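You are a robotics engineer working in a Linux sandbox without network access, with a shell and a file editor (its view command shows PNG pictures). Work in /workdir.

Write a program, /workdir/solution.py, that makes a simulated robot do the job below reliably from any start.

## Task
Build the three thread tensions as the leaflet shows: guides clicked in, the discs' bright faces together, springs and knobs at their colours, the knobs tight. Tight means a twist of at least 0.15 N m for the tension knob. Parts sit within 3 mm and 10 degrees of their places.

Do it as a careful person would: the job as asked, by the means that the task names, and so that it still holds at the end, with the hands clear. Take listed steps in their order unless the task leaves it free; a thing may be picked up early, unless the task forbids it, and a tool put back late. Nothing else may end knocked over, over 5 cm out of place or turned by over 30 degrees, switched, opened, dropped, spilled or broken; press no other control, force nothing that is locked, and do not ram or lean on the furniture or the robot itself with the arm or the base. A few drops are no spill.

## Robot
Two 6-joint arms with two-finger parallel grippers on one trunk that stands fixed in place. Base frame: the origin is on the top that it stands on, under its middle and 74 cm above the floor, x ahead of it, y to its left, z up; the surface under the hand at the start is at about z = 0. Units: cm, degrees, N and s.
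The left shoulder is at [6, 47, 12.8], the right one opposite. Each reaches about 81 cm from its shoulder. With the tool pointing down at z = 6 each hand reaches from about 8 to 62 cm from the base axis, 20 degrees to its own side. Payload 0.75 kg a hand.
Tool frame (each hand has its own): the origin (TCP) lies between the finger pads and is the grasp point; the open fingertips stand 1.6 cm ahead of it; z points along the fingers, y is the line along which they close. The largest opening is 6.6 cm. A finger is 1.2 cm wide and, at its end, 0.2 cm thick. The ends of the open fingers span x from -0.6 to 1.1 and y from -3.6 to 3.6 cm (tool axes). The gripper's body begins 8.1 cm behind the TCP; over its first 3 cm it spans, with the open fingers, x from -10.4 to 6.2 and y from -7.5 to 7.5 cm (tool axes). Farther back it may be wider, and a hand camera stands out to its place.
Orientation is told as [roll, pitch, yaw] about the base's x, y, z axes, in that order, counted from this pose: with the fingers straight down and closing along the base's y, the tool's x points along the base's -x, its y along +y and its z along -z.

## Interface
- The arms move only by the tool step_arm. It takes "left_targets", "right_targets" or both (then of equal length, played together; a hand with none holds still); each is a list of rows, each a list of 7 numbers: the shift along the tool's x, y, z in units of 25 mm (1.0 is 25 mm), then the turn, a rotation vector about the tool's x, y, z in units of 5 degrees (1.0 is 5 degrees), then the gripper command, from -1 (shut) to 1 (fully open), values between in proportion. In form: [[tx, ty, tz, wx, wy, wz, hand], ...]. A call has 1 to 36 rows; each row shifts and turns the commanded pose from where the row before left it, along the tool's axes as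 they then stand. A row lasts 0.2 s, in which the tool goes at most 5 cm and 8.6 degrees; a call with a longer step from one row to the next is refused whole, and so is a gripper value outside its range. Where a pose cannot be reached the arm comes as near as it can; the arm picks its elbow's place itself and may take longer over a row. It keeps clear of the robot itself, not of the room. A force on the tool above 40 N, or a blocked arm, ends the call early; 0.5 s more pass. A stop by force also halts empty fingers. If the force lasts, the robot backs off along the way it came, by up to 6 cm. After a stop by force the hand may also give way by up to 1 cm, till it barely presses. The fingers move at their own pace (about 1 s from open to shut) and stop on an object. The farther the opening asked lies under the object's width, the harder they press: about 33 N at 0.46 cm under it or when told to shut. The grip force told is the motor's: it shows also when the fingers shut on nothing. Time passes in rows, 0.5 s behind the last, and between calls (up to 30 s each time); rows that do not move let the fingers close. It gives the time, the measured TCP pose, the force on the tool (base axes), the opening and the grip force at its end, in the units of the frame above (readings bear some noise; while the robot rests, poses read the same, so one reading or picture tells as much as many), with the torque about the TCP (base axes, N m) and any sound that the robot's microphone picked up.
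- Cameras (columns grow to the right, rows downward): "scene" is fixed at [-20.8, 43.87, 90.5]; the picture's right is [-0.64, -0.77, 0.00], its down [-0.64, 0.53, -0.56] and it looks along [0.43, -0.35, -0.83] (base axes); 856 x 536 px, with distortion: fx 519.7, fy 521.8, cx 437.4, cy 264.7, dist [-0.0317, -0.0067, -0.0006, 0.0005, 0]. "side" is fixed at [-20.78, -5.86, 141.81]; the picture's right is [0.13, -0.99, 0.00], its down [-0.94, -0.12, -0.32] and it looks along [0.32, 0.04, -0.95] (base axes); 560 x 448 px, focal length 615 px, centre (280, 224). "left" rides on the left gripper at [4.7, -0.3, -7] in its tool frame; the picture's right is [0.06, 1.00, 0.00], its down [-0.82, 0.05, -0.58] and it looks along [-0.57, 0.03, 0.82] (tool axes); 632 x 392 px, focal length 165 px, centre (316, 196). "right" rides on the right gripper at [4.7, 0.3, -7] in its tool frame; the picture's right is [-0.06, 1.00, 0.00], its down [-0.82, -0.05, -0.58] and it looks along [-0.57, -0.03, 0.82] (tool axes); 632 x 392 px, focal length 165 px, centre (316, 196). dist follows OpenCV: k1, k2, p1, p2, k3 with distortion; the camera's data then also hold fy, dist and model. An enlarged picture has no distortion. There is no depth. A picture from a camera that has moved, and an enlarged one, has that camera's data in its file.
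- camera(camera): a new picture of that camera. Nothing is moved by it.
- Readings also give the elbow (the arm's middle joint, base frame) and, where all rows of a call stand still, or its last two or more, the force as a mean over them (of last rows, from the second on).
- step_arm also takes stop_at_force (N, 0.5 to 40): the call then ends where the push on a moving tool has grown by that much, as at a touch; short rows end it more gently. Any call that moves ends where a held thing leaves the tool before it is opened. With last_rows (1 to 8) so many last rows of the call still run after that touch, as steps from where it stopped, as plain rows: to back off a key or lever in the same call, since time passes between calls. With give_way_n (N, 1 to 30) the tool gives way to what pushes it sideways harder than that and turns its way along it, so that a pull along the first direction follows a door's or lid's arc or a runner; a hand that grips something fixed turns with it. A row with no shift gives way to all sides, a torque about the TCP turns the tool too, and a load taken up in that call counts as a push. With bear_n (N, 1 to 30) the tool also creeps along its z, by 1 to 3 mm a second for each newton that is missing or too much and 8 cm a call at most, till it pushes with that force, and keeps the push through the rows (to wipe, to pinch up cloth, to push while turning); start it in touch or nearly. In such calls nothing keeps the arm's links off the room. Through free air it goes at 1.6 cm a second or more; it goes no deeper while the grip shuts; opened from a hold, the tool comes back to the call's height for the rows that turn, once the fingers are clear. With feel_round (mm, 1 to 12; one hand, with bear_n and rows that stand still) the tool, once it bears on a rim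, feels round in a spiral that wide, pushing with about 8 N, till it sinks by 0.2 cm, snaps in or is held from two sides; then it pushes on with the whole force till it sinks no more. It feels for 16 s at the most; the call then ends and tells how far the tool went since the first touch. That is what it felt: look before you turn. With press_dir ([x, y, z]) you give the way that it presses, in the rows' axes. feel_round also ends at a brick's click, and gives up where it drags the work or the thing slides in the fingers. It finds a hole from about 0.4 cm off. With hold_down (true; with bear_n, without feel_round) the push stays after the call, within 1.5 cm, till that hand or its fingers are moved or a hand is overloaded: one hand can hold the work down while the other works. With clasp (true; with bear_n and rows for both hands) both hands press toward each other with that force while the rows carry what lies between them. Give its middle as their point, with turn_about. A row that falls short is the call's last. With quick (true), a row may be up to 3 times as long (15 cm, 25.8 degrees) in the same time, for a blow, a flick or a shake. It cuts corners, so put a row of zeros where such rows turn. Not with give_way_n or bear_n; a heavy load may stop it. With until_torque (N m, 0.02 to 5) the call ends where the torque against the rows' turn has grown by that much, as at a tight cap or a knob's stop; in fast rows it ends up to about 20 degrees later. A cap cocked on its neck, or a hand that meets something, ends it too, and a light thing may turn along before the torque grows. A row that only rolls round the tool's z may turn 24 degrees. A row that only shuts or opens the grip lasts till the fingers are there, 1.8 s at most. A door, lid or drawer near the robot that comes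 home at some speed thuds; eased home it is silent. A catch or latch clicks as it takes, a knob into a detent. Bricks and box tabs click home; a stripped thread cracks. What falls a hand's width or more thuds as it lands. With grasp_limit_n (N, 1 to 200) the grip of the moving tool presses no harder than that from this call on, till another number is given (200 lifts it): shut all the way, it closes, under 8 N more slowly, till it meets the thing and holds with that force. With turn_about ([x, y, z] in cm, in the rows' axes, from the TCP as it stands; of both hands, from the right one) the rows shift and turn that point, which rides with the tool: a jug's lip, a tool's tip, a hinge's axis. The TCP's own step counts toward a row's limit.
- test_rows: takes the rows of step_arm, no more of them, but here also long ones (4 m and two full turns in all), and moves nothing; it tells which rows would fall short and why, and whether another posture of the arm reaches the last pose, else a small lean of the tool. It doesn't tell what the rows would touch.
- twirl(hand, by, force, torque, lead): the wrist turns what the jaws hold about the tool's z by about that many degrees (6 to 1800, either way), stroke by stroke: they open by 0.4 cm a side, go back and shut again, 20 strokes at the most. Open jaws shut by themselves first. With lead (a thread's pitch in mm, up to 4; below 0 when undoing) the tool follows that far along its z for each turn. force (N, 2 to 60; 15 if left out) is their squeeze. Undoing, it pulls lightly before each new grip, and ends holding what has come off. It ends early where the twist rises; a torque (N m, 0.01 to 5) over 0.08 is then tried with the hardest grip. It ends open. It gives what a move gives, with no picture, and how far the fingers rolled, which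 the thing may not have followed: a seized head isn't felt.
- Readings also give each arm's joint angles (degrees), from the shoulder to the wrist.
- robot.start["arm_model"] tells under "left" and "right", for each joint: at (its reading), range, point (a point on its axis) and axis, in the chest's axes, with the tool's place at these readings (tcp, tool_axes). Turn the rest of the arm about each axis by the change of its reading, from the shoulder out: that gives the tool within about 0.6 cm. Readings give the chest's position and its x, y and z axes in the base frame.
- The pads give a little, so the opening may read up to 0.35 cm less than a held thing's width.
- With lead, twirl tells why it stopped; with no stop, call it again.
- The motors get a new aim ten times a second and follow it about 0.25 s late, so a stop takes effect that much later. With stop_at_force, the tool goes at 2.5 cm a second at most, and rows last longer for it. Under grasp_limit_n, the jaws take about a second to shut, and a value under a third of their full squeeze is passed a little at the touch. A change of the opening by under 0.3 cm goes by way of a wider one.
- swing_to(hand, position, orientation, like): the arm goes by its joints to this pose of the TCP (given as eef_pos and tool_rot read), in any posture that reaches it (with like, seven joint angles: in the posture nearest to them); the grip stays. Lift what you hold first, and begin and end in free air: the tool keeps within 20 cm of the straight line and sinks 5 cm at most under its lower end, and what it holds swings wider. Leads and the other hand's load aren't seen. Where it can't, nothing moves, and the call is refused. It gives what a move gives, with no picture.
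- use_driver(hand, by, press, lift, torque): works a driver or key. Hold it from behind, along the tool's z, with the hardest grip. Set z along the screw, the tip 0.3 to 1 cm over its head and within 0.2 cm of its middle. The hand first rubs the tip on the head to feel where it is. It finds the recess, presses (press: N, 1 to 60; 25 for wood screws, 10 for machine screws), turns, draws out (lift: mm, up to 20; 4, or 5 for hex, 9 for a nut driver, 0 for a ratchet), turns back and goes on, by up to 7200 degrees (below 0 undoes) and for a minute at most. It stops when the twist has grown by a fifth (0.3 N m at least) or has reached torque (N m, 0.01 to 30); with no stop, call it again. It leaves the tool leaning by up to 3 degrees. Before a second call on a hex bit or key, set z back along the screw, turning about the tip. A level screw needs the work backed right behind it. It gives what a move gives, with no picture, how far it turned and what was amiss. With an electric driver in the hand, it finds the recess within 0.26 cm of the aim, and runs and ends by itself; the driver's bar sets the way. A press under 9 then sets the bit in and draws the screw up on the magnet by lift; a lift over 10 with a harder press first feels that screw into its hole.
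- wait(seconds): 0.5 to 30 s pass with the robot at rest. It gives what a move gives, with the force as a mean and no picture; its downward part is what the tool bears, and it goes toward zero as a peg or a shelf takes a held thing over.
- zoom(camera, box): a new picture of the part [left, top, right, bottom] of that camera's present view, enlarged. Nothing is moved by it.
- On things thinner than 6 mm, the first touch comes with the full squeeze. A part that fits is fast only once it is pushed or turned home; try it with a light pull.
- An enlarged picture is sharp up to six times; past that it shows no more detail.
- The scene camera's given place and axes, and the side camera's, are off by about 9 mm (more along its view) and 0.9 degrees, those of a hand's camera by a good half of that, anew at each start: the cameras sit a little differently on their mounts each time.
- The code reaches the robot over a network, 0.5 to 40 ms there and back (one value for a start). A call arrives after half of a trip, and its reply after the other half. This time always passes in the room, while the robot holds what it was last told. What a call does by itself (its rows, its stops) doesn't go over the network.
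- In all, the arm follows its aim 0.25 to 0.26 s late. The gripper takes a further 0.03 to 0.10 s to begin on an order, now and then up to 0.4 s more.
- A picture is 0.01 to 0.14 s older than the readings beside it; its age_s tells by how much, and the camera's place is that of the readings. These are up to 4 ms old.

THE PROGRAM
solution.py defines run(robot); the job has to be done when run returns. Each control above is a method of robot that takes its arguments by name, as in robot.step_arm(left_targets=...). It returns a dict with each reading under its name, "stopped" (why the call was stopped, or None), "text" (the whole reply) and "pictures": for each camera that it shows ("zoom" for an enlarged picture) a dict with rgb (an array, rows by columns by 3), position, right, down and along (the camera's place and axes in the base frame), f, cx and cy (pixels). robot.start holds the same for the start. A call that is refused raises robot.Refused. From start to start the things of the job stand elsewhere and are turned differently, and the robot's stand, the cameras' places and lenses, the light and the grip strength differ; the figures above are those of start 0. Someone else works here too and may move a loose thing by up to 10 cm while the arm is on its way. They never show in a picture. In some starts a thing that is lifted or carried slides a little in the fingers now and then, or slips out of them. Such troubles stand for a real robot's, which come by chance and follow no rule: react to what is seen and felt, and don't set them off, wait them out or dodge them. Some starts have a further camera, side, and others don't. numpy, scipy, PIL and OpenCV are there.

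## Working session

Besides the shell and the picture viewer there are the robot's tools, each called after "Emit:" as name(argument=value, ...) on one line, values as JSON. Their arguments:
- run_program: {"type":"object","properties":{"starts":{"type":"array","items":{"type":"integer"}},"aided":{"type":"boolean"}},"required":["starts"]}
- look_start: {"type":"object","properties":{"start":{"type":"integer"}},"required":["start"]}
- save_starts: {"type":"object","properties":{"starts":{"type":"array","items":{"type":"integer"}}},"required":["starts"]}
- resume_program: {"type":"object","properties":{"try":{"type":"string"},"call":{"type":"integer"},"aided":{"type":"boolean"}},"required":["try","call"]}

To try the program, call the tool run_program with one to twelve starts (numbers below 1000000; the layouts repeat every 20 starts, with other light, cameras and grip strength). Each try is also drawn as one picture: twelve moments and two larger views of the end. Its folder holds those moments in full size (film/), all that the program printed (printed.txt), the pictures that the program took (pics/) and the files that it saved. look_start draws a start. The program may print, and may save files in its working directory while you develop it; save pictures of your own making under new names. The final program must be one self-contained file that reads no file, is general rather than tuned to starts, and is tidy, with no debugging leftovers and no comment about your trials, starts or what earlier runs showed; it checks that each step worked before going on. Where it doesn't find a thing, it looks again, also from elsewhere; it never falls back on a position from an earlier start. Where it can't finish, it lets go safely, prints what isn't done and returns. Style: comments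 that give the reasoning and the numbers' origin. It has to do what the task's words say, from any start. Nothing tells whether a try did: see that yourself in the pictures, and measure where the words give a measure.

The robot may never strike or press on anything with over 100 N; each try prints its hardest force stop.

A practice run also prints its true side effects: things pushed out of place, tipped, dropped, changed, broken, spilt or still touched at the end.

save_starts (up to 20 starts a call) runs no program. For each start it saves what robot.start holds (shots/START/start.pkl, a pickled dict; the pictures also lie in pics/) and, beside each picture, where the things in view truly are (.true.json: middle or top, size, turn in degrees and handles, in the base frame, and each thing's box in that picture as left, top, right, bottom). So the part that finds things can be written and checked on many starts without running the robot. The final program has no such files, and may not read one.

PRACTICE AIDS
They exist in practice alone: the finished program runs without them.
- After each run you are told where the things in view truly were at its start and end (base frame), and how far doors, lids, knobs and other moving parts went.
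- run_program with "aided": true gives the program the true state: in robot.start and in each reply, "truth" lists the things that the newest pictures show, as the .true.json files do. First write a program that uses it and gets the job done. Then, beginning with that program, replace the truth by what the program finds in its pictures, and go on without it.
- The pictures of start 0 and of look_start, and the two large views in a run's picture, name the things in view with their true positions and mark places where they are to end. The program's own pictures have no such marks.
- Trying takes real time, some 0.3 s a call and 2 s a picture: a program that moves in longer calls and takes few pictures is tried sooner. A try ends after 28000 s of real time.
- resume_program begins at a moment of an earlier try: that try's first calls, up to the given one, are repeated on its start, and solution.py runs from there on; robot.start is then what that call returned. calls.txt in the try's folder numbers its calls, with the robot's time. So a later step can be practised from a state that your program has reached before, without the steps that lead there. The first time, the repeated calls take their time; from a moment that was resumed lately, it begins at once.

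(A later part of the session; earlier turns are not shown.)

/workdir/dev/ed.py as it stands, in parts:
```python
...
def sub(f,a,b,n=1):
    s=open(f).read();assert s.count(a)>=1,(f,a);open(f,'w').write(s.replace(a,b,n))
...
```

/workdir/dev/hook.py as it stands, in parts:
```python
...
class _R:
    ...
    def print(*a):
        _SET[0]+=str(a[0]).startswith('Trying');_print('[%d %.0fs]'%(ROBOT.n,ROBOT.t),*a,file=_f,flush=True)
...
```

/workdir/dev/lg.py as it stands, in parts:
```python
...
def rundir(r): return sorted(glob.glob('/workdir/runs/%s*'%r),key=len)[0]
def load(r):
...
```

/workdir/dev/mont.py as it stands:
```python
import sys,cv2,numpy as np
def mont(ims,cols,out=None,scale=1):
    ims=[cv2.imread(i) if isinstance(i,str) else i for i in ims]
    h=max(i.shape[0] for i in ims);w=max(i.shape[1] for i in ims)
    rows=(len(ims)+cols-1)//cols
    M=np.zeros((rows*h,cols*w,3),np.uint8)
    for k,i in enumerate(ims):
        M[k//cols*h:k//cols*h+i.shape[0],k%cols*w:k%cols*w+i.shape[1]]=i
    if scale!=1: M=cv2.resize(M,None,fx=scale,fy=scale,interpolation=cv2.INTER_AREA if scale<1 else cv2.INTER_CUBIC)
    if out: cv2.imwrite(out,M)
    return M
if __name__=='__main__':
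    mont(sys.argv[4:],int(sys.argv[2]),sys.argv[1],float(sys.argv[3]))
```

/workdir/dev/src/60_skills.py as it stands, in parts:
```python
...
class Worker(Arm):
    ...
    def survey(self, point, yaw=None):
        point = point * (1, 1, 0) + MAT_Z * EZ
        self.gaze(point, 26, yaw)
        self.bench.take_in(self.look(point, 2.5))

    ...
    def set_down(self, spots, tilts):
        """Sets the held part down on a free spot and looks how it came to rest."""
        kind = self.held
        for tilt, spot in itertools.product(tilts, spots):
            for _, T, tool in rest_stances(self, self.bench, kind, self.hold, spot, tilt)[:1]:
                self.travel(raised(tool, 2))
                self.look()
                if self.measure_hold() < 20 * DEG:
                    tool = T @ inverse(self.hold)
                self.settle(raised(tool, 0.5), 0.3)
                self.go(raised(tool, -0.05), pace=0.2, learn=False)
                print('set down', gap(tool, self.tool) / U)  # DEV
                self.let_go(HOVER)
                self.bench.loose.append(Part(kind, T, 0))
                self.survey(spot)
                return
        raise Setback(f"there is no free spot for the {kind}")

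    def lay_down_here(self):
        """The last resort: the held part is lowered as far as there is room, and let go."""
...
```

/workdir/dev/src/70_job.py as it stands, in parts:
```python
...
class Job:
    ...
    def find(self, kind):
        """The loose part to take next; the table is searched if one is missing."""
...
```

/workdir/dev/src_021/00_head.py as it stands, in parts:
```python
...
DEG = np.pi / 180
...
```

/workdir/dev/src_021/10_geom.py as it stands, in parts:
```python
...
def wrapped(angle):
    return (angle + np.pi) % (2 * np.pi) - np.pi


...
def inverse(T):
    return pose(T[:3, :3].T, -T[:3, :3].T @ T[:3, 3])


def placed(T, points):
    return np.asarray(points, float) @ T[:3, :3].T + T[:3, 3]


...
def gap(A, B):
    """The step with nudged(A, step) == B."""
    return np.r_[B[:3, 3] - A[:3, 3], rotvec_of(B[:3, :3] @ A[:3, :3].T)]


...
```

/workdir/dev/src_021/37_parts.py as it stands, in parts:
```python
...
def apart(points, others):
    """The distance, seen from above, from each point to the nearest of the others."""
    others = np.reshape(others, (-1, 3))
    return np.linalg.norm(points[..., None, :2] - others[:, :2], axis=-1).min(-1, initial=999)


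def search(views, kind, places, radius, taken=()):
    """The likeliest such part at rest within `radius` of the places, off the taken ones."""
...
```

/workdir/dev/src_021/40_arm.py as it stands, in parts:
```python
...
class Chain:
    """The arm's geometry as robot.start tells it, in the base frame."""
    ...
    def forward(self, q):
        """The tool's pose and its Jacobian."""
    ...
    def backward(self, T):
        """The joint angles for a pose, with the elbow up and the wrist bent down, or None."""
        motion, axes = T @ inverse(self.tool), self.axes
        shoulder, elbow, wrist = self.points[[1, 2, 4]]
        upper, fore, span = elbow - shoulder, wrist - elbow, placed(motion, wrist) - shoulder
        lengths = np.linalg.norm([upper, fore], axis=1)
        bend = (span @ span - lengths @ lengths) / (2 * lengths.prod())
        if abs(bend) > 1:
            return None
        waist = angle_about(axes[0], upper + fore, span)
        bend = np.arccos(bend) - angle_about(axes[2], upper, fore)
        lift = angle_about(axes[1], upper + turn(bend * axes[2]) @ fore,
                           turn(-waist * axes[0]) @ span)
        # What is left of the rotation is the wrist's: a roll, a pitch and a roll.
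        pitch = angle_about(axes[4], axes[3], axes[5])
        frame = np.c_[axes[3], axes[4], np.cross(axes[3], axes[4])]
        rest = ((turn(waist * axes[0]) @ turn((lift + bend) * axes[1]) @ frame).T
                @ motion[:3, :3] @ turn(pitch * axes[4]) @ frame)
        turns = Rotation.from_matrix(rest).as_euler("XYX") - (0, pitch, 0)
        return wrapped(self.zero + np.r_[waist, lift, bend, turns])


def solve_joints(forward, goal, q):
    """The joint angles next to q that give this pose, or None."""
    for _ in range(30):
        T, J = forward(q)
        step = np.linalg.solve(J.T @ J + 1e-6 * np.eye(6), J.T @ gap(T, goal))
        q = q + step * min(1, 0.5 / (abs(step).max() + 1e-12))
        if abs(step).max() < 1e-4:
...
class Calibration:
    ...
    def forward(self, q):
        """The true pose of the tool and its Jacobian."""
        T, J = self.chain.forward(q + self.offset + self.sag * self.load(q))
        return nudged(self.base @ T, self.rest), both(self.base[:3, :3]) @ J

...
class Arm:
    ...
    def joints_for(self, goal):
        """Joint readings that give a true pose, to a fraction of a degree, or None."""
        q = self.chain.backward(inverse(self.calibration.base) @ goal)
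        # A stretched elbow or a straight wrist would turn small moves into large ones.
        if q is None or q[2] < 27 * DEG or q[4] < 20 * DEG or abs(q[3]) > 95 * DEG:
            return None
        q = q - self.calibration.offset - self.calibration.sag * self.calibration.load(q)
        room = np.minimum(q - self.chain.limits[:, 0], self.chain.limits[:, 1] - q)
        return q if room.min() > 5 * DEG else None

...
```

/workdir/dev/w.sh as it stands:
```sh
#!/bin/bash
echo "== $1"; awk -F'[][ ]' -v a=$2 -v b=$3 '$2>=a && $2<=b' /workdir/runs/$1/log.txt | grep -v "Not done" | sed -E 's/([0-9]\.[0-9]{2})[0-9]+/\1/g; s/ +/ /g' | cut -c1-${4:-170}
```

Emit:
run_program(starts=[104,101,111,105], aided=true)

```text
start 104: the program ran to its end; ended at 24 s after 20 calls; force stops 0; side effects: none; picture: runs/022_start104/film.png
truly, at the start (base frame, cm): tension disc middle [26.5, 6.5, 2.3], turned -90.0 degrees; tension disc middle [33.0, 6.5, 2.3], turned -90.0 degrees; spring seat middle [39.5, 6.5, 2.5], turned -90.0 degrees; tension spring middle [39.5, -31.3, 2.9], turned -90.0 degrees; tension disc middle [26.5, 12.3, 2.3], turned -90.0 degrees; tension disc middle [33.0, 12.3, 2.3], turned -90.0 degrees; spring seat middle [39.5, 12.3, 2.5], turned -90.0 degrees; tension spring middle [39.5, -37.1, 2.9], turned -90.0 degrees; tension disc middle [26.5, 18.1, 2.3], turned -90.0 degrees; tension disc middle [33.0, 18.1, 2.3], turned -90.0 degrees; spring seat middle [39.5, 18.1, 2.5], turned -90.0 degrees; tension spring middle [39.5, -25.5, 2.9], turned -90.0 degrees; tension knob middle [28.6, -42.9, 1.1], turned -138.0 degrees; thread guide middle [22.2, -19.6, 2.8], turned -161.0 degrees; tension knob middle [29.6, -25.3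, 2.4], turned 63.0 degrees; thread guide middle [16.6, -29.2, 1.5], turned 3.0 degrees
truly, at the end (base frame, cm): tension disc middle [26.5, 6.5, 2.3], turned -90.0 degrees; tension disc middle [33.0, 6.5, 2.3], turned -90.0 degrees; spring seat middle [39.5, 6.5, 2.5], turned -90.0 degrees; tension spring middle [39.5, -31.3, 2.9], turned -90.0 degrees; tension disc middle [26.5, 12.3, 2.3], turned -90.0 degrees; tension disc middle [33.0, 12.3, 2.3], turned -90.0 degrees; spring seat middle [39.5, 12.3, 2.5], turned -90.0 degrees; tension spring middle [39.5, -37.1, 2.9], turned -90.0 degrees; tension disc middle [26.5, 18.1, 2.3], turned -90.0 degrees; tension disc middle [33.0, 18.1, 2.3], turned -90.0 degrees; spring seat middle [39.5, 18.1, 2.5], turned -90.0 degrees; tension spring middle [39.5, -25.5, 2.9], turned -90.0 degrees; tension knob middle [28.6, -42.9, 1.1], turned -138.0 degrees; thread guide middle [22.2, -19.6, 2.8], turned -161.0 degrees; tension knob middle [29.6, -25.3, 2.4], turned 63.0 degrees; thread guide middle [16.6, -29.2, 1.5], turned 3.0 degrees
Traceback (most recent call last):
  File "solution.py", line 2030, in run
    try:_run(ROBOT)
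        ~~~~^^^^^^^
  File "solution.py", line 1977, in run
    job=Job(robot);job.get_ready();B=job.bench;_F['skip']=0
                   ~~~~~~~~~~~~~^^
  File "solution.py", line 1846, in get_ready
    self.use(arm).find_board()
    ~~~~~~~~~~~~~~~~~~~~~~~~^^
  File "solution.py", line 1420, in find_board
    raise Setback(f"the {self.side} hand cannot find the board")
<run_path>.Setback: the left hand cannot find the board

start 101: the program ran to its end; ended at 25 s after 20 calls; force stops 0; side effects: none; picture: runs/022_start101/film.png
truly, at the start (base frame, cm): tension disc middle [21.5, 11.5, 2.3], turned -90.0 degrees; tension disc middle [28.0, 11.5, 2.3], turned -90.0 degrees; spring seat middle [34.5, 11.5, 2.5], turned -90.0 degrees; tension spring middle [34.5, -26.3, 2.9], turned -90.0 degrees; tension disc middle [21.5, 17.3, 2.3], turned -90.0 degrees; tension disc middle [28.0, 17.3, 2.3], turned -90.0 degrees; spring seat middle [34.5, 17.3, 2.5], turned -90.0 degrees; tension spring middle [34.5, -32.1, 2.9], turned -90.0 degrees; tension disc middle [21.5, 23.1, 2.3], turned -90.0 degrees; tension disc middle [28.0, 23.1, 2.3], turned -90.0 degrees; spring seat middle [34.5, 23.1, 2.5], turned -90.0 degrees; tension spring middle [34.5, -20.5, 2.9], turned -90.0 degrees; tension knob middle [27.3, -36.7, 1.8], turned -119.0 degrees; thread guide middle [15.1, -18.3, 1.5], turned 165.0 degrees; tension knob middle [27.5, -20.5, 2.4], turned -90.0 degrees; thread guide middle [23.3, -23.9, 2.8], turned -112.0 degrees
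truly, at the end (base frame, cm): tension disc middle [21.5, 11.5, 2.3], turned -90.0 degrees; tension disc middle [28.0, 11.5, 2.3], turned -90.0 degrees; spring seat middle [34.5, 11.5, 2.5], turned -90.0 degrees; tension spring middle [34.5, -26.3, 2.9], turned -90.0 degrees; tension disc middle [21.5, 17.3, 2.3], turned -90.0 degrees; tension disc middle [28.0, 17.3, 2.3], turned -90.0 degrees; spring seat middle [34.5, 17.3, 2.5], turned -90.0 degrees; tension spring middle [34.5, -32.1, 2.9], turned -90.0 degrees; tension disc middle [21.5, 23.1, 2.3], turned -90.0 degrees; tension disc middle [28.0, 23.1, 2.3], turned -90.0 degrees; spring seat middle [34.5, 23.1, 2.5], turned -90.0 degrees; tension spring middle [34.5, -20.5, 2.9], turned -90.0 degrees; tension knob middle [27.3, -36.7, 1.8], turned -119.0 degrees; thread guide middle [15.1, -18.3, 1.5], turned 165.0 degrees; tension knob middle [27.5, -20.5, 2.4], turned -90.0 degrees; thread guide middle [23.3, -23.9, 2.8], turned -112.0 degrees
Traceback (most recent call last):
  File "solution.py", line 2030, in run
    try:_run(ROBOT)
        ~~~~^^^^^^^
  File "solution.py", line 1977, in run
    job=Job(robot);job.get_ready();B=job.bench;_F['skip']=0
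                   ~~~~~~~~~~~~~^^
  File "solution.py", line 1846, in get_ready
    self.use(arm).find_board()
    ~~~~~~~~~~~~~~~~~~~~~~~~^^
  File "solution.py", line 1420, in find_board
    raise Setback(f"the {self.side} hand cannot find the board")
<run_path>.Setback: the left hand cannot find the board

start 111: the program ran to its end; ended at 383 s after 176 calls; force stops 0; side effects: none; picture: runs/022_start111/film.png
truly, at the start (base frame, cm): tension disc middle [11.5, 21.5, 2.3], turned -90.0 degrees; tension disc middle [18.0, 21.5, 2.3], turned -90.0 degrees; spring seat middle [24.5, 21.5, 2.5], turned -90.0 degrees; tension spring middle [24.5, -16.3, 2.9], turned -90.0 degrees; tension disc middle [11.5, 27.3, 2.3], turned -90.0 degrees; tension disc middle [18.0, 27.3, 2.3], turned -90.0 degrees; spring seat middle [24.5, 27.3, 2.5], turned -90.0 degrees; tension spring middle [24.5, -22.1, 2.9], turned -90.0 degrees; tension disc middle [11.5, 33.1, 2.3], turned -90.0 degrees; tension disc middle [18.0, 33.1, 2.3], turned -90.0 degrees; spring seat middle [24.5, 33.1, 2.5], turned -90.0 degrees; tension spring middle [24.5, -10.5, 2.9], turned -90.0 degrees; tension knob middle [19.3, -25.1, 2.4], turned 82.0 degrees; thread guide middle [3.7, -12.2, 1.5], turned -1.0 degrees; tension knob middle [17.5, -10.5, 2.4], turned -90.0 degrees; thread guide middle [3.7, -13.7, 0.4], turned 120.0 degrees
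truly, at the end (base frame, cm): tension disc middle [2.6, 12.6, 0.2], turned -21.0 degrees; tension disc middle [18.0, 21.5, 2.3], turned -90.0 degrees; spring seat middle [24.5, 21.5, 2.5], turned -90.0 degrees; tension spring middle [24.5, -16.3, 2.9], turned -90.0 degrees; tension disc middle [11.5, 27.3, 2.3], turned -90.0 degrees; tension disc middle [18.0, 27.3, 2.3], turned -90.0 degrees; spring seat middle [24.5, 27.3, 2.5], turned -90.0 degrees; tension spring middle [24.5, -22.1, 2.9], turned -90.0 degrees; tension disc middle [11.5, 33.1, 2.3], turned -90.0 degrees; tension disc middle [18.0, 33.1, 2.3], turned -90.0 degrees; spring seat middle [24.5, 33.1, 2.5], turned -90.0 degrees; tension spring middle [24.5, -10.5, 2.9], turned -90.0 degrees; tension knob middle [19.3, -25.1, 2.4], turned 82.0 degrees; thread guide middle [3.7, -12.2, 1.5], turned -1.0 degrees; tension knob middle [17.5, -10.5, 2.4], turned -90.0 degrees; thread guide middle [3.7, -13.7, 0.4], turned 120.0 degrees

start 105: the program ran to its end; ended at 276 s after 125 calls; force stops 0; side effects: none; picture: runs/022_start105/film.png
truly, at the start (base frame, cm): tension disc middle [16.5, 6.5, 2.3], turned -90.0 degrees; tension disc middle [23.0, 6.5, 2.3], turned -90.0 degrees; spring seat middle [29.5, 6.5, 2.5], turned -90.0 degrees; tension spring middle [29.5, -31.3, 2.9], turned -90.0 degrees; tension disc middle [16.5, 12.3, 2.3], turned -90.0 degrees; tension disc middle [23.0, 12.3, 2.3], turned -90.0 degrees; spring seat middle [29.5, 12.3, 2.5], turned -90.0 degrees; tension spring middle [29.5, -37.1, 2.9], turned -90.0 degrees; tension disc middle [16.5, 18.1, 2.3], turned -90.0 degrees; tension disc middle [23.0, 18.1, 2.3], turned -90.0 degrees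; spring seat middle [29.5, 18.1, 2.5], turned -90.0 degrees; tension spring middle [29.5, -25.5, 2.9], turned -90.0 degrees; tension knob middle [23.9, -44.0, 1.1], turned 162.0 degrees; thread guide middle [7.3, -26.1, 1.5], turned -107.0 degrees; tension knob middle [22.5, -25.5, 2.4], turned -90.0 degrees; thread guide middle [12.2, -30.1, 2.8], turned -164.0 degrees
truly, at the end (base frame, cm): tension disc middle [29.4, 1.6, 1.5], turned -98.0 degrees; tension disc middle [23.0, 6.5, 2.3], turned -90.0 degrees; spring seat middle [29.5, 6.5, 2.5], turned -90.0 degrees; tension spring middle [29.5, -31.3, 2.9], turned -90.0 degrees; tension disc middle [16.5, 12.3, 2.3], turned -90.0 degrees; tension disc middle [23.0, 12.3, 2.3], turned -90.0 degrees; spring seat middle [29.5, 12.3, 2.5], turned -90.0 degrees; tension spring middle [29.5, -37.1, 2.9], turned -90.0 degrees; tension disc middle [16.5, 18.1, 2.3], turned -90.0 degrees; tension disc middle [23.0, 18.1, 2.3], turned -90.0 degrees; spring seat middle [29.5, 18.1, 2.5], turned -90.0 degrees; tension spring middle [29.5, -25.5, 2.9], turned -90.0 degrees; tension knob middle [23.9, -44.0, 1.1], turned 162.0 degrees; thread guide middle [7.3, -26.1, 1.5], turned -107.0 degrees; tension knob middle [22.5, -25.5, 2.4], turned -90.0 degrees; thread guide middle [12.2, -30.1, 2.8], turned -164.0 degrees
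```

```bash
cd /workdir; for s in 104 101 111 105; do echo == $s; grep -h "spot\|LOOSE\|plan\|Trying\|Error\|Setback" runs/022_start$s/log.txt | sed -E 's/ +/ /g' | cut -c1-150; done
```

```text
== 104
[14 18s] spot [29.22 -9.76 0. ]
[16 20s] spot [28.9 -9.31 0. ]
[18 22s] spot [28.86 -8.6 0. ]
[20 24s] spot used None
 raise Setback(f"the {self.side} hand cannot find the board")
<run_path>.Setback: the left hand cannot find the board
== 101
[14 18s] spot [25.58 -2.79 0. ]
[16 21s] spot [25.52 -3.02 0. ]
[18 23s] spot [25.59 -1.72 0. ]
[20 25s] spot used None
 raise Setback(f"the {self.side} hand cannot find the board")
<run_path>.Setback: the left hand cannot find the board
== 111
[14 16s] spot [17.04 6.55 0. ]
[16 18s] spot [17.12 7.58 0. ]
[18 20s] spot [16.56 6.96 0. ]
[20 22s] spot used [17.06 7.85 0. ]
[34 73s] spot [13.21 4.43 0. ]
[36 75s] spot [13.17 4.34 0. ]
[38 78s] spot None
[40 80s] spot used [12.95 5.06 0. ]
[50 104s] plan bright disc [-3.65 15.99 2.25] [ 0. -0. 1.] 0.8470057302654637 left [-0. 0. -1.] None
[65 148s] LOOSE [('bright disc', [-4.8, 19.1, 1.4], 0.88)]
[71 160s] plan bright disc left [ 0.82 0.27 -0.5 ] 100
[80 184s] Trying again the bright disc slipped out of the fingers
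[83 187s] LOOSE []
[85 191s] LOOSE [('bright disc', [-10.0, 13.6, 0.2], 0.91)]
[91 204s] plan bright disc right [ 0.62 0.44 -0.65] 100
[97 228s] Trying again the bright disc does not lie as it did
[100 231s] LOOSE [('bright disc', [-10.0, 13.6, 0.2], 0.0)]
[106 241s] plan bright disc right [ 0.64 0.41 -0.65] 100
[109 248s] Trying again the bright disc does not lie as it did
[112 251s] LOOSE [('bright disc', [-10.1, 13.6, 0.1], 0.0)]
[118 259s] plan bright disc left [ 0.55 -0.55 -0.63] 100
[145 324s] LOOSE [('dark disc', [10.2, -10.0, 1.5], 0.93)]
[151 336s] plan dark disc left [-0.24 -0.73 -0.64] 100
== 105
[14 18s] spot [22.42 -6.77 0. ]
[16 20s] spot used [22.49 -7.84 0. ]
[30 62s] spot [ 19.02 -11.3 0. ]
[32 65s] spot used [ 18.67 -11.21 0. ]
[43 99s] plan bright disc [-3.65 16.02 2.25] [-0. -0. 1.] 0.8302225497179593 left [ 0. 0. -1.] None
[59 141s] LOOSE [('bright disc', [-4.5, 18.9, 1.4], 0.89)]
[65 152s] plan bright disc left [-0.17 -0.61 -0.77] 100
[76 175s] Trying again the bright disc slipped out of the fingers
[79 179s] LOOSE []
[81 186s] LOOSE [('bright disc', [-4.5, 18.8, 1.4], 0.85)]
[87 197s] plan bright disc left [-0.14 -0.63 -0.76] 100
[110 239s] LOOSE [('bright disc', [9.3, 16.1, 1.9], 0.74)]
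[116 252s] LOOSE []
[119 263s] LOOSE [('dark disc', [9.7, 21.8, 2.0], 0.68)]
```

```bash
cd /workdir; bash dev/w.sh 022_start111 66 200 140; bash dev/w.sh 022_start105 60 200 140; python3 dev/lg.py 022_start111 4 .55 74 82 97 109 121-176
```

```text
== 022_start111
[71 160s] inspected bright disc [-4.85 19.14 1.45] 0.88 [-4.88 19.18 1.48] 0.88
[71 160s] plan bright disc left [ 0.82 0.27 -0.5 ] 100
[75 174s] hover bright disc [ 0.18 0.1 0.01 -0.12 -0.63 -0.07] 0.86
[77 177s] at grip [ 0.04 -0.03 0.1 -0.14 -0.36 -0.21]
[78 178s] gripped 2.4 2.6 [ 0.02 0.02 0.11 -0.05 -0.34 -0.04]
[80 184s] Trying again the bright disc slipped out of the fingers
[83 187s] LOOSE []
[85 191s] LOOSE [('bright disc', [-10.0, 13.6, 0.2], 0.91)]
[91 204s] inspected bright disc [-10.05 13.56 0.15] 0.90 [-9.97 13.55 0.18] 0.87
[91 204s] plan bright disc right [ 0.62 0.44 -0.65] 100
[97 228s] hover bright disc [0. 0. 0. 0. 0. 0.] 0.0
[97 228s] Trying again the bright disc does not lie as it did
[100 231s] LOOSE [('bright disc', [-10.0, 13.6, 0.2], 0.0)]
[106 241s] inspected bright disc [-9.97 13.55 0.18] 0 [-10.09 13.6 0.15] 0.86
[106 241s] plan bright disc right [ 0.64 0.41 -0.65] 100
[109 248s] hover bright disc [0. 0. 0. 0. 0. 0.] 0.0
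[109 248s] Trying again the bright disc does not lie as it did
[112 251s] LOOSE [('bright disc', [-10.1, 13.6, 0.1], 0.0)]
[118 259s] inspected bright disc [-10.09 13.6 0.15] 0 [-10.12 13.6 0.14] 0.86
[118 259s] plan bright disc left [ 0.55 -0.55 -0.63] 100
[124 285s] hover bright disc [ 0.24 -0.14 0.01 0.18 0.5 -0.39] 0.90
[131 294s] at grip [-0.3 -0.22 0.17 -0.87 -0.19 -1.5 ]
[132 295s] gripped 2.41 2.6 [ 0.21 0.06 0.16 -0.69 -0.39 -0.28]
[137 308s] hold [ 0.89 -0. 1.48] [-0.06 0.01 -0. -0.02 -1.71 0.01] 0.75
[137 308s] slid [-0.12 0. 0.01 -0.05 0.53 0.07] 0.81
[141 314s] set down [-0.03 0.05 -0.06 0.02 -0.03 -0.09]
[145 324s] LOOSE [('dark disc', [10.2, -10.0, 1.5], 0.93)]
[151 336s] inspected dark disc [ 10.23 -10. 1.45] 0.93 [10.13 -9.98 1.49] 0.84
[151 336s] plan dark disc left [-0.24 -0.73 -0.64] 100
[154 342s] hover dark disc [-0.03 -0.09 0. 0.27 -0.14 0.29] 0.84
[164 354s] at grip [-0.06 -0.05 0.15 -0.51 0.13 -0.05]
[165 355s] gripped 2.44 2.6 [-0.04 -0.06 0.15 -0.57 -0.06 -0.01]
[170 370s] hold [0.81 0. 1.49] [ 0.02 0. 0. 0.01 0.22 -0.07] 0.83
[170 370s] slid [-0.07 0.02 0.31 0.62 28.41 -1.41] 0.93
[172 373s] set down [ 0.07 0.04 -0.17 0.22 -0.23 0.09]
[176 383s] real time 548 cpu 63
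== 022_start105
[65 152s] inspected bright disc [-4.52 18.86 1.45] 0.88 [-4.55 18.86 1.45] 0.91
[65 152s] plan bright disc left [-0.17 -0.61 -0.77] 100
[69 165s] hover bright disc [ 0. 0.06 0. -0.04 0. -0.7 ] 0.87
[74 172s] at grip [ 0.11 -0.08 0.15 -0.75 -0.19 0.31]
[75 173s] gripped 2.45 2.6 [ 0.09 -0.07 0.14 -1.03 -0.22 0.37]
[76 175s] Trying again the bright disc slipped out of the fingers
[79 179s] LOOSE []
[81 186s] LOOSE [('bright disc', [-4.5, 18.8, 1.4], 0.85)]
[87 197s] inspected bright disc [-4.49 18.84 1.45] 0.84 [-4.48 18.79 1.47] 0.91
[87 197s] plan bright disc left [-0.14 -0.63 -0.76] 100
[90 204s] hover bright disc [-0.01 0.01 -0. -0. -0. -0.84] 0.86
[97 212s] at grip [ 0.03 -0.11 0.17 -0.61 -0.04 -0.03]
[98 213s] gripped 2.45 2.6 [-0.04 -0.1 0.14 -0.78 -0.09 0.14]
[103 226s] hold [-0.19 -0. 1.52] [ 0.03 0.01 0.02 -0.01 -0.2 0.03] 0.77
[103 226s] slid [ 0.03 0.01 0.05 -0.01 -3.06 0.01] 0.81
[106 230s] set down [ 0.01 -0.07 0.02 -0.1 -0.03 -0.02]
[110 239s] LOOSE [('bright disc', [9.3, 16.1, 1.9], 0.74)]
[116 252s] inspected bright disc [ 9.3 16.08 1.94] 0.73 [ 9.38 16.12 2.3 ] 0.52
[116 252s] LOOSE []
[119 263s] LOOSE [('dark disc', [9.7, 21.8, 2.0], 0.68)]
[125 276s] inspected dark disc [ 9.65 21.78 1.99] 0.68 [ 9.43 21.93 2.23] 0.55
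[125 276s] real time 424 cpu 49
```

View /workdir/view/m1.jpg

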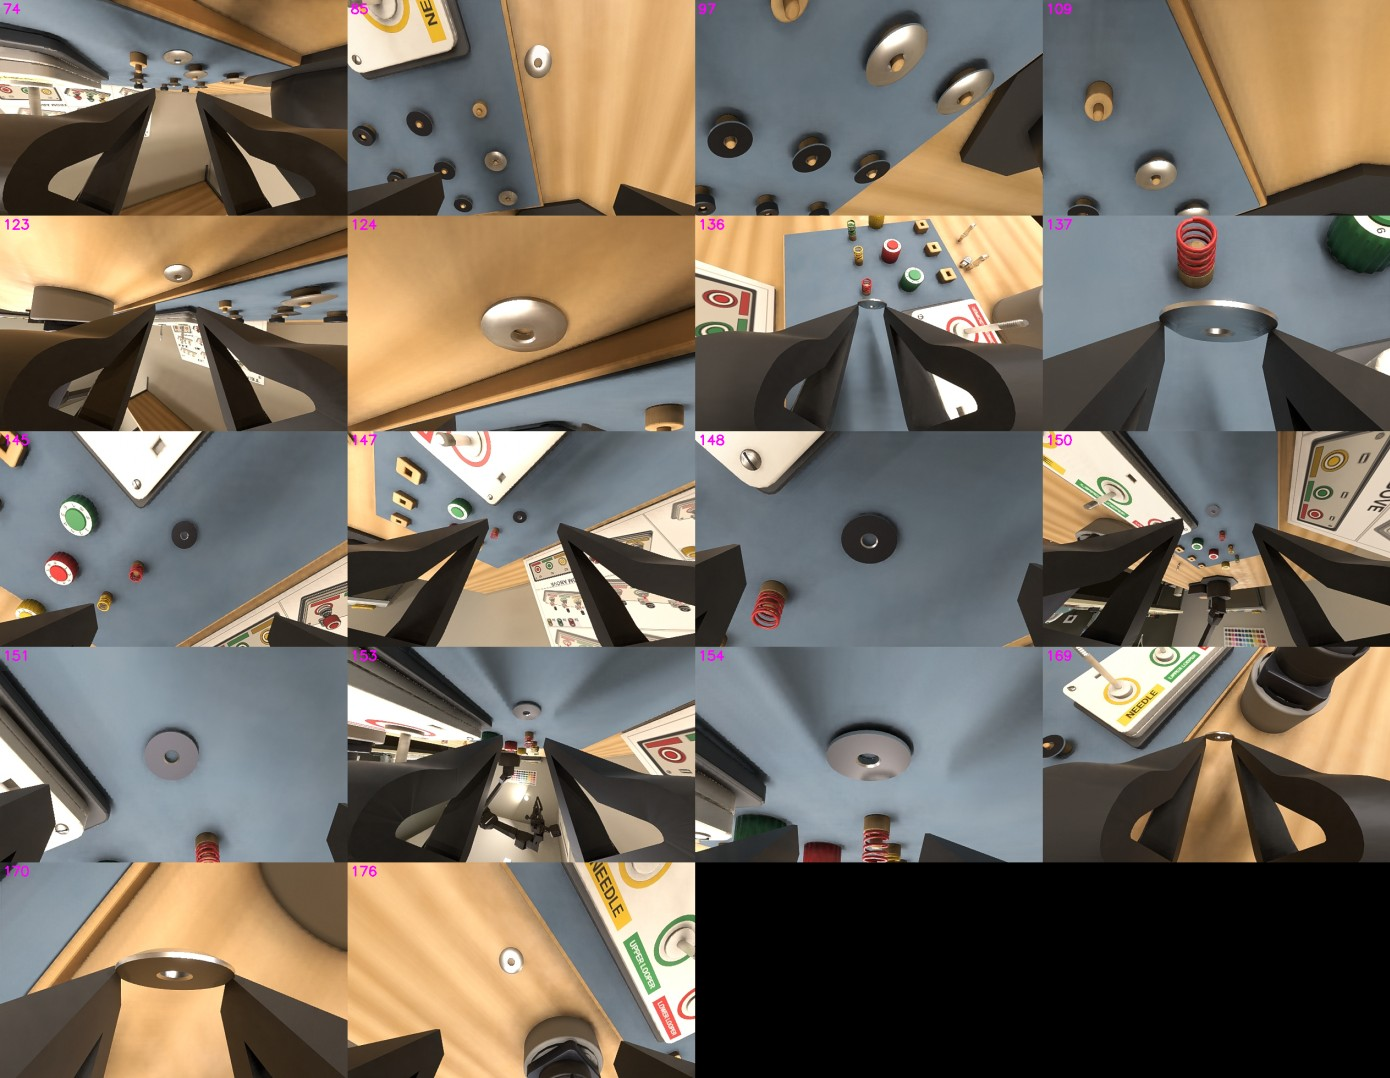

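```bash
cd /workdir; cat > /tmp/a.py <<'E'
import sys;sys.path.insert(0,'/workdir/dev')
from lg import *
L=load('022_start111')
for n in list(range(92,98))+[107,108]:
    e=L[n];t=e['r']['text'];print(n,e['name'],e.get('side'),'' if 'want' not in e else (gap(e['want'],e['tool'])/U,e['q']/DEG),[l[:260] for l in t.split('\n') if 'reach' in l or 'short' in l][:1])
E
python3 /tmp/a.py; python3 dev/lg.py 022_start105 3 .6 103 110 112 113 119 
```

```text
92 step_arm None  []
93 step_arm left (array([-0.06, -0.02, -0.01,  0.21, -0.58, -0.23]), array([  0.06, -34.21, 114.96,  -3.14,  99.23,  -1.49])) []
94 step_arm None  []
95 step_arm right (array([ 7.67, -0.27,  9.11,  5.35,  3.74, -6.36]), array([ 94.74,  49.12,  43.36, -43.34,  68.09,  80.02])) ["right hand out of reach, approached as far as the arm can: row 10 (row 10: the arm would meet the robot's body; short by 1.2 cm and 1.0 degrees)"]
96 camera right  []
97 zoom right  []
107 step_arm right (array([ 4.9 ,  0.21,  9.45, -9.46,  1.42, 15.26]), array([ 95.16,  50.5 ,  36.75, -33.05,  70.52,  50.06])) ["right hand out of reach, approached as far as the arm can: row 26 (row 26: the arm would meet the robot's body; short by 0.3 cm and 2.0 degrees)"]
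108 camera right  []
```

View /workdir/view/m1.jpg

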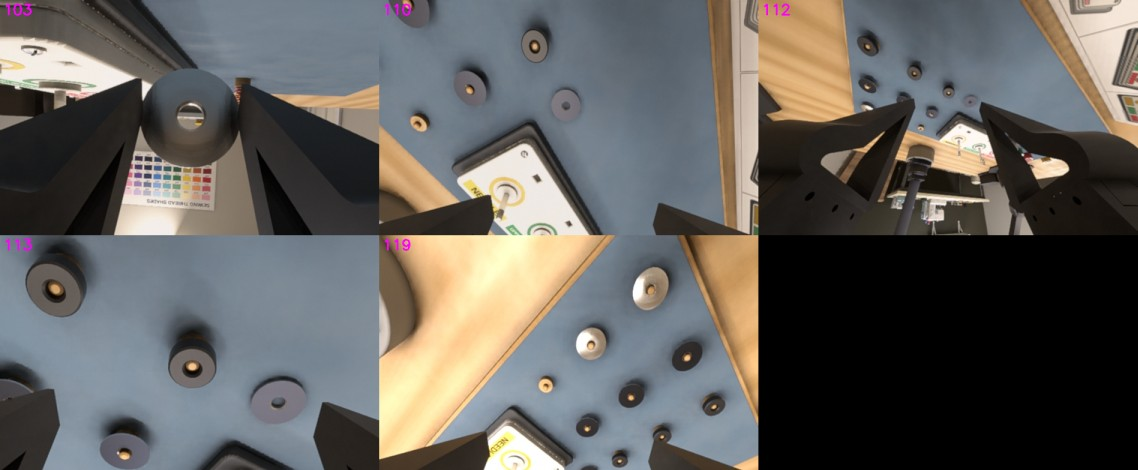

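```bash
cd /workdir; cat > /tmp/a.py <<'E'
import sys;sys.path.insert(0,'/workdir/dev')
from lg import *
def room(C,q):
    T=C.forward(q)[0];w=placed(T@inverse(C.tool),C.points[4]);s=C.points[1]
    line=s+(w-s)*np.linspace(0,1,60)[:,None];return np.hypot(*line.T[:2]).min(),w
for r in ['022_start111']+['021_start%d'%i for i in (100,102,105,109,110,111)]+['019_start18','019_start11','020_start13']:
    L=load(r);S=pickle.load(open(rundir(r)+'/start.pkl','rb'));C={s:Chain(S,s) for s in('left','right')}
    R=[(room(C[e['side']],e['q']),n,'reach' in e['r']['text']) for n,e in L.items() if 'want' in e]
    R.sort(key=lambda x:x[0][0]);print(r,[(round(a[0],1),a[1].round(0),n,o) for a,n,o in R[:3]],'out of reach:',[n for _,n,o in R if o])
E
python3 /tmp/a.py | sed 's/np.float64//g;s/array//g'
```

```text
022_start111 [((1.7), ([ 1., 10., 29.]), 107, True), ((1.8), ([ 1., 10., 29.]), 112, False), ((2.1), ([ 1.,  9., 27.]), 95, True)] out of reach: [107, 95]
021_start100 [((6.4), ([  6., -10.,  31.]), 61, False), ((11.8), ([12., -4., 30.]), 57, False), ((13.0), ([  4., -12.,  39.]), 37, False)] out of reach: [52]
021_start102 [((22.1), ([23., -2., 34.]), 423, False), ((22.6), ([21.,  7., 52.]), 13, False), ((22.7), ([21., -7., 52.]), 26, False)] out of reach: []
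021_start105 [((12.6), ([13., -4., 29.]), 354, False), ((13.5), ([15.,  8., 21.]), 193, False), ((13.6), ([15.,  8., 22.]), 192, False)] out of reach: [113, 109]
021_start109 [((11.9), ([10., -6., 29.]), 384, False), ((12.0), ([10., -6., 30.]), 396, False), ((12.0), ([10., -6., 28.]), 389, False)] out of reach: [203]
021_start110 [((5.8), ([ 6., -9., 30.]), 106, False), ((7.6), ([ 8., -8., 30.]), 76, False), ((10.0), ([10.,  0., 25.]), 431, False)] out of reach: []
021_start111 [((9.6), ([ 9., -3., 35.]), 445, False), ((9.6), ([10.,  3., 35.]), 413, False), ((12.3), ([13.,  6., 30.]), 371, False)] out of reach: []
019_start18 [((12.4), ([ -2., -12.,  15.]), 113, False), ((12.5), ([ -2., -12.,  15.]), 120, False), ((12.5), ([ -2., -12.,  13.]), 116, False)] out of reach: []
019_start11 [((12.5), ([13.,  4., 34.]), 31, False), ((12.7), ([ -3., -12.,  30.]), 40, False), ((13.1), ([14.,  8., 33.]), 75, False)] out of reach: []
020_start13 [((7.6), ([ 8.,  5., 35.]), 324, False), ((8.5), ([ 8.,  4., 33.]), 162, False), ((8.5), ([ 9.,  1., 34.]), 280, False)] out of reach: [316]
```

```bash
cd /workdir; cat > /tmp/a.py <<'E'
import sys;sys.path.insert(0,'/workdir/dev')
from lg import *
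for r in ['021_start%d'%i for i in range(100,112)]:
    L=load(r)
    for n,e in L.items():
        t=e['r']['text']
        if 'reach' in t or e['r'].get('stopped') and 'torque' not in str(e['r']['stopped']):print(r[-3:],n,e['name'],e.get('side'),'' if 'want' not in e else ((gap(e['want'],e['tool'])/U).round(1),(e['q']/DEG).round(0)),[l[l.find('(row'):][:120] for l in t.split('\n') if 'reach' in l][:1],e['r'].get('stopped'))
    import collections
    print(r[-3:],collections.Counter(l[:60] for e in L.values() for l in e['r']['text'].split('\n') if re.search('sound|heard|thud|microph',l)))
E
python3 /tmp/a.py | sed 's/np.float64//g;s/array//g' | cut -c1-260
```

```text
100 52 step_arm left (([ -2.2,  -0.8,   1. ,  -4.4, -10.4, -18.8]), ([  66.,  -28.,  144.,    7.,   80., -153.])) ["(row 8: the arm would meet the robot's body; short by 0.6 cm and 5.0 degrees)"] None
100 112 step_arm None  [] stopped in row 6 (left hand): it sank and bears again, or is held from two sides; the commanded pose is now the measured one
100 146 step_arm None  [] stopped in row 6 (right hand): it sank and bears again, or is held from two sides; the commanded pose is now the measured one
100 178 step_arm None  [] stopped in row 6 (right hand): it sank and bears again, or is held from two sides; the commanded pose is now the measured one
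100 Counter({'heard: snap': 3})
101 67 step_arm None  [] stopped in row 6 (right hand): it sank and bears again, or is held from two sides; the commanded pose is now the measured one
101 97 step_arm None  [] stopped in row 6 (right hand): it sank and bears again, or is held from two sides; the commanded pose is now the measured one
101 122 step_arm None  [] stopped in row 6 (right hand): it sank and bears again, or is held from two sides; the commanded pose is now the measured one
101 Counter({'heard: snap': 3})
102 67 step_arm None  [] stopped in row 6 (right hand): it sank and bears again, or is held from two sides; the commanded pose is now the measured one
102 83 step_arm None  [] stopped in row 6 (left hand): it sank and bears again, or is held from two sides; the commanded pose is now the measured one
102 113 step_arm None  [] stopped in row 6 (right hand): it sank and bears again, or is held from two sides; the commanded pose is now the measured one
102 138 step_arm None  [] stopped in row 6 (right hand): it sank and bears again, or is held from two sides; the commanded pose is now the measured one
102 Counter({'heard: snap': 3})
103 71 step_arm None  [] stopped in row 6 (left hand): it sank and bears again, or is held from two sides; the commanded pose is now the measured one
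103 107 step_arm None  [] stopped in row 6 (right hand): it sank and bears again, or is held from two sides; the commanded pose is now the measured one
103 Counter({'heard: snap': 3})
104 Counter()
105 70 step_arm None  [] stopped in row 6 (right hand): it sank and bears again, or is held from two sides; the commanded pose is now the measured one
105 99 step_arm None  [] stopped in row 6 (right hand): it sank and bears again, or is held from two sides; the commanded pose is now the measured one
105 109 step_arm right (([-0.9,  0.6,  0.3,  0.7, -4.3,  8. ]), ([  36.,  -18.,  140.,   14.,   83., -156.])) ["(row 10: the arm would meet the robot's body; short by 0.4 cm and 4.0 degrees)"] None
105 113 step_arm right (([  4.8,  -1.2,   2.9,  54.4,  40.4, 109. ]), ([  37.,  -17.,  140.,   14.,   83., -154.])) ["(row 9: the arm would meet the robot's body; short by 0.1 cm and 3.0 degrees)"] None
105 130 step_arm None  [] stopped in row 6 (right hand): it sank and bears again, or is held from two sides; the commanded pose is now the measured one
105 Counter({'heard: snap': 3})
106 69 step_arm None  [] stopped in row 6 (right hand): it sank and bears again, or is held from two sides; the commanded pose is now the measured one
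106 87 step_arm None  [] stopped in row 6 (left hand): it sank and bears again, or is held from two sides; the commanded pose is now the measured one
106 125 step_arm None  [] stopped in row 6 (right hand): it sank and bears again, or is held from two sides; the commanded pose is now the measured one
106 153 step_arm None  [] stopped in row 6 (right hand): it sank and bears again, or is held from two sides; the commanded pose is now the measured one
106 Counter({'heard: snap': 3})
107 66 step_arm None  [] stopped in row 6 (right hand): it sank and bears again, or is held from two sides; the commanded pose is now the measured one
107 82 step_arm None  [] stopped in row 6 (left hand): it sank and bears again, or is held from two sides; the commanded pose is now the measured one
107 112 step_arm None  [] stopped in row 6 (right hand): it sank and bears again, or is held from two sides; the commanded pose is now the measured one
107 143 step_arm None  [] stopped in row 6 (right hand): it sank and bears again, or is held from two sides; the commanded pose is now the measured one
107 Counter({'heard: snap': 3})
108 60 step_arm None  [] stopped in row 6 (right hand): it sank and bears again, or is held from two sides; the commanded pose is now the measured one
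108 91 step_arm None  [] stopped in row 6 (right hand): it sank and bears again, or is held from two sides; the commanded pose is now the measured one
108 119 step_arm None  [] stopped in row 6 (right hand): it sank and bears again, or is held from two sides; the commanded pose is now the measured one
108 Counter({'heard: snap': 3})
109 70 step_arm None  [] stopped in row 6 (right hand): it sank and bears again, or is held from two sides; the commanded pose is now the measured one
109 101 step_arm None  [] stopped in row 6 (right hand): it sank and bears again, or is held from two sides; the commanded pose is now the measured one
109 126 step_arm None  [] stopped in row 6 (right hand): it sank and bears again, or is held from two sides; the commanded pose is now the measured one
109 203 step_arm left (([ 1.1,  1.7,  0.7, -8.7, -1. , 15. ]), ([ 47., -27., 144.,  -8.,  81., 155.])) ["(row 9: the arm would meet the robot's body; short by 0.5 cm and 4.0 degrees)"] None
109 Counter({'heard: snap': 3})
110 66 step_arm None  [] stopped in row 6 (left hand): it sank and bears again, or is held from two sides; the commanded pose is now the measured one
110 96 step_arm None  [] stopped in row 6 (left hand): it sank and bears again, or is held from two sides; the commanded pose is now the measured one
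110 126 step_arm None  [] stopped in row 6 (right hand): it sank and bears again, or is held from two sides; the commanded pose is now the measured one
110 Counter({'heard: snap': 3})
111 65 step_arm None  [] stopped in row 6 (right hand): it sank and bears again, or is held from two sides; the commanded pose is now the measured one
111 94 step_arm None  [] stopped in row 6 (right hand): it sank and bears again, or is held from two sides; the commanded pose is now the measured one
111 151 step_arm None  [] stopped in row 6 (left hand): it sank and bears again, or is held from two sides; the commanded pose is now the measured one
111 Counter({'heard: snap': 3})
```

```bash
cd /workdir; cat > /tmp/e.py <<'E'
import sys;sys.path.insert(0,'/workdir/dev')
from ed import *
sub('40_arm.py','''        return wrapped(self.zero + np.r_[waist, lift, bend, turns])
''','''        return wrapped(self.zero + np.r_[waist, lift, bend, turns])

    def cramped(self, T, q):
        """Whether the robot would stop short of this posture to keep clear of itself."""
        links = np.linspace(self.points[1], placed(T @ inverse(self.tool), self.points[4]), 30)
        by_the_pole = np.hypot(*links.T[:2]).min() < 5
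        # A folded arm has no room for the long side of the gripper's body.
        return by_the_pole or (q[2] > 135 * DEG and abs(q[5]) > 145 * DEG)
''')
sub('40_arm.py','''        q = self.chain.backward(inverse(self.calibration.base) @ goal)
        # A stretched elbow or a straight wrist would turn small moves into large ones.
        if q is None or q[2] < 27 * DEG or q[4] < 20 * DEG or abs(q[3]) > 95 * DEG:
            return None
''','''        goal = inverse(self.calibration.base) @ goal
        q = self.chain.backward(goal)
        if q is None or self.chain.cramped(goal, q):
            return None
        # A stretched elbow or a straight wrist would turn small moves into large ones.
        if q[2] < 27 * DEG or q[4] < 20 * DEG or abs(q[3]) > 95 * DEG:
            return None
''')
sub('60_skills.py','''                self.survey(spot)
                return
''','''                self.survey(spot)
                if apart(spot, [part.place for part in self.bench.loose]) > 3:
                    self.bench.lost_at[kind.name] = spot
                return
''')
E
python3 /tmp/e.py; bash dev/build.sh; cd dev; cat t_plan.py | head -30; (timeout 500 python3 t_plan.py 5 12 18 9 & timeout 500 python3 t_plan.py 11 0 10 13 19; wait) 2>&1 | cut -c1-300
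```

```text
from lg import *
import json,time
class Rb: pass
for s in map(int,sys.argv[1:]):
    th={}
    for f in glob.glob(f'/workdir/shots/{s}/pics/*.true.json'):
        d=json.load(open(f));d=d if isinstance(d,list) else d.get('things',d)
        for t in d: th[(t['name'],tuple(t['centre']))]=t
    sp=max([k[1] for k in th if k[0]=='tension spring'],key=lambda c:c[1]);o=np.array([sp[0]-9.3,sp[1]+16,0])
    r=Rb();r.start=pickle.load(open(f'/workdir/shots/{s}/start.pkl','rb'))
    J=Job(r);B=J.bench;rows=[0]
    def follow(self,path,learn=True,**k): self.q=path[-1];rows[0]+=len(path)+4;return True
    Worker.follow=follow
    for a in J.arms:
        q=a.chain.backward(a.chain.forward(np.array([.3,.2,1,.5,1.2,-2]))[0]);assert abs(q-[.3,.2,1,.5,1.2,-2]).max()<.01,q
        a.calibration.base=pose(p=-o);a.q=a.joints_for(a.down_at(24,47,26));a.parked=True
    B.robot=robot_pillars(pose(p=-o))
    for k in(BRIGHT_DISC,DARK_DISC):B.loose+=[Part(k,T) for T in homes(k)[3*(k is DARK_DISC):][:3]]
    B.loose+=[Part(SEAT,T) for T in homes(SEAT)]+[Part(k,T) for k,T in zip([SPRINGS[c] for c in('red','yellow','green')],homes(SPRINGS['red']))]
    K=sorted([np.array(k[1])-o for k in th if k[0]=='tension knob'],key=lambda c:c[1])
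    tilt=0 if min(abs(K[0][2]-1.1),abs(K[0][2]-2.4))<.1 else 90 if K[0][2]<1.55 else 35
    B.loose+=[Part(KNOBS['yellow'],pose(turn(tilt*DEG*EX),K[0])),Part(KNOBS['green'],pose(p=K[1])),Part(KNOBS['red'],pose(p=(2.3,-21.8,2.4)))]
    rng=np.random.default_rng(s)
    for k in th:
        if k[0]=='thread guide':
            p=np.array(k[1])-o;B.loose.append(Part(GUIDE,pose(turn(rng.uniform(0,6.3)*EZ)@turn((p[2]<1)*96*DEG*EX),p)))
    out=[];t0=time.time()
    for kind,target,post in [J.steps[0]]+J.steps[2:]:
        try:
            part=min([p for p in B.loose if p.kind is kind],key=lambda p:(not p.upright,apart(p.place,target[:3,3])));txt=kind.name[:2]+post[0]+':'
Traceback (most recent call last):
  File "/workdir/dev/t_plan.py", line 28, in <module>
    for kind,target,post in [J.steps[0]]+J.steps[2:]:
                             ^^^^^^^
AttributeError: 'Job' object has no attribute 'steps'
Traceback (most recent call last):
  File "/workdir/dev/t_plan.py", line 28, in <module>
    for kind,target,post in [J.steps[0]]+J.steps[2:]:
                             ^^^^^^^
AttributeError: 'Job' object has no attribute 'steps'
```

```bash
cd /workdir/dev; sed -i 's/J\.steps/B.steps/g; s/    Worker.follow=follow/    Worker.follow=follow;Worker.measure_hold=lambda s:0;Worker.look_at_plate=lambda s:True/' t_plan.py; sed -n 30,60p t_plan.py;  (timeout 500 python3 t_plan.py 5 12 18 9 & timeout 500 python3 t_plan.py 11 0 10 13 19; wait) 2>&1 | cut -c1-400
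```

```text
            part=min([p for p in B.loose if p.kind is kind],key=lambda p:(not p.upright,apart(p.place,target[:3,3])));txt=kind.name[:2]+post[0]+':'
            for _ in range(4):
                arm,tool,tilt=plan(J.arms,B,part,kind,target);J.use(arm);arm.grip=arm.opening=width(kind,inverse(tool)@part.pose)+SPARE;arm.travel(raised(tool,3));B.loose.remove(part)
                arm.held,arm.hold=kind,inverse(tool)@part.pose;arm.grip=0;arm.opening-=SPARE
                txt+='%s%.0f'%(arm.side[0].upper(),np.arccos(min(1,-tool[2,2]))/DEG)
                if tilt is None:break
                T,tool=next((T,t) for sp in B.free_spots(J.arms) for _,T,t in rest_stances(arm,B,kind,arm.hold,sp,tilt))
                arm.travel(raised(tool,2));arm.held=None;part=Part(kind,T if not 0<tilt<40 else pose(p=T[:3,3]));B.loose.append(part);txt+='>(%.0f,%.0f;%d)'%(*T[:2,3],tilt)
            arm.measure_hold=lambda:0
            if not arm.held:raise Setback("loop")
            m=arm.bring_over(target);arm.held=None;B.built.append(Part(kind,target))
            if kind.name=='knob':txt+='arc%.0f'%(arm.free_turn(arm.tool,1)/DEG)
            out.append(txt+'/%.0f'%(arm.q[2]/DEG))
        except Setback as e:out.append(txt+' !!'+str(e)+str(arm.q/DEG)+str(arm.held))
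    print(s,o[:2],'%.0fs rows %d'%(time.time()-t0,rows[0]),' '.join(out),flush=True)
Traceback (most recent call last):
  File "/workdir/dev/t_plan.py", line 41, in <module>
    if kind.name=='knob':txt+='arc%.0f'%(arm.free_turn(arm.tool,1)/DEG)
                                         ~~~~~~~~~~~~~^^^^^^^^^^^^
TypeError: Worker.free_turn() missing 1 required positional argument: 'way'
Traceback (most recent call last):
  File "/workdir/dev/t_plan.py", line 41, in <module>
    if kind.name=='knob':txt+='arc%.0f'%(arm.free_turn(arm.tool,1)/DEG)
                                         ~~~~~~~~~~~~~^^^^^^^^^^^^
TypeError: Worker.free_turn() missing 1 required positional argument: 'way'
```

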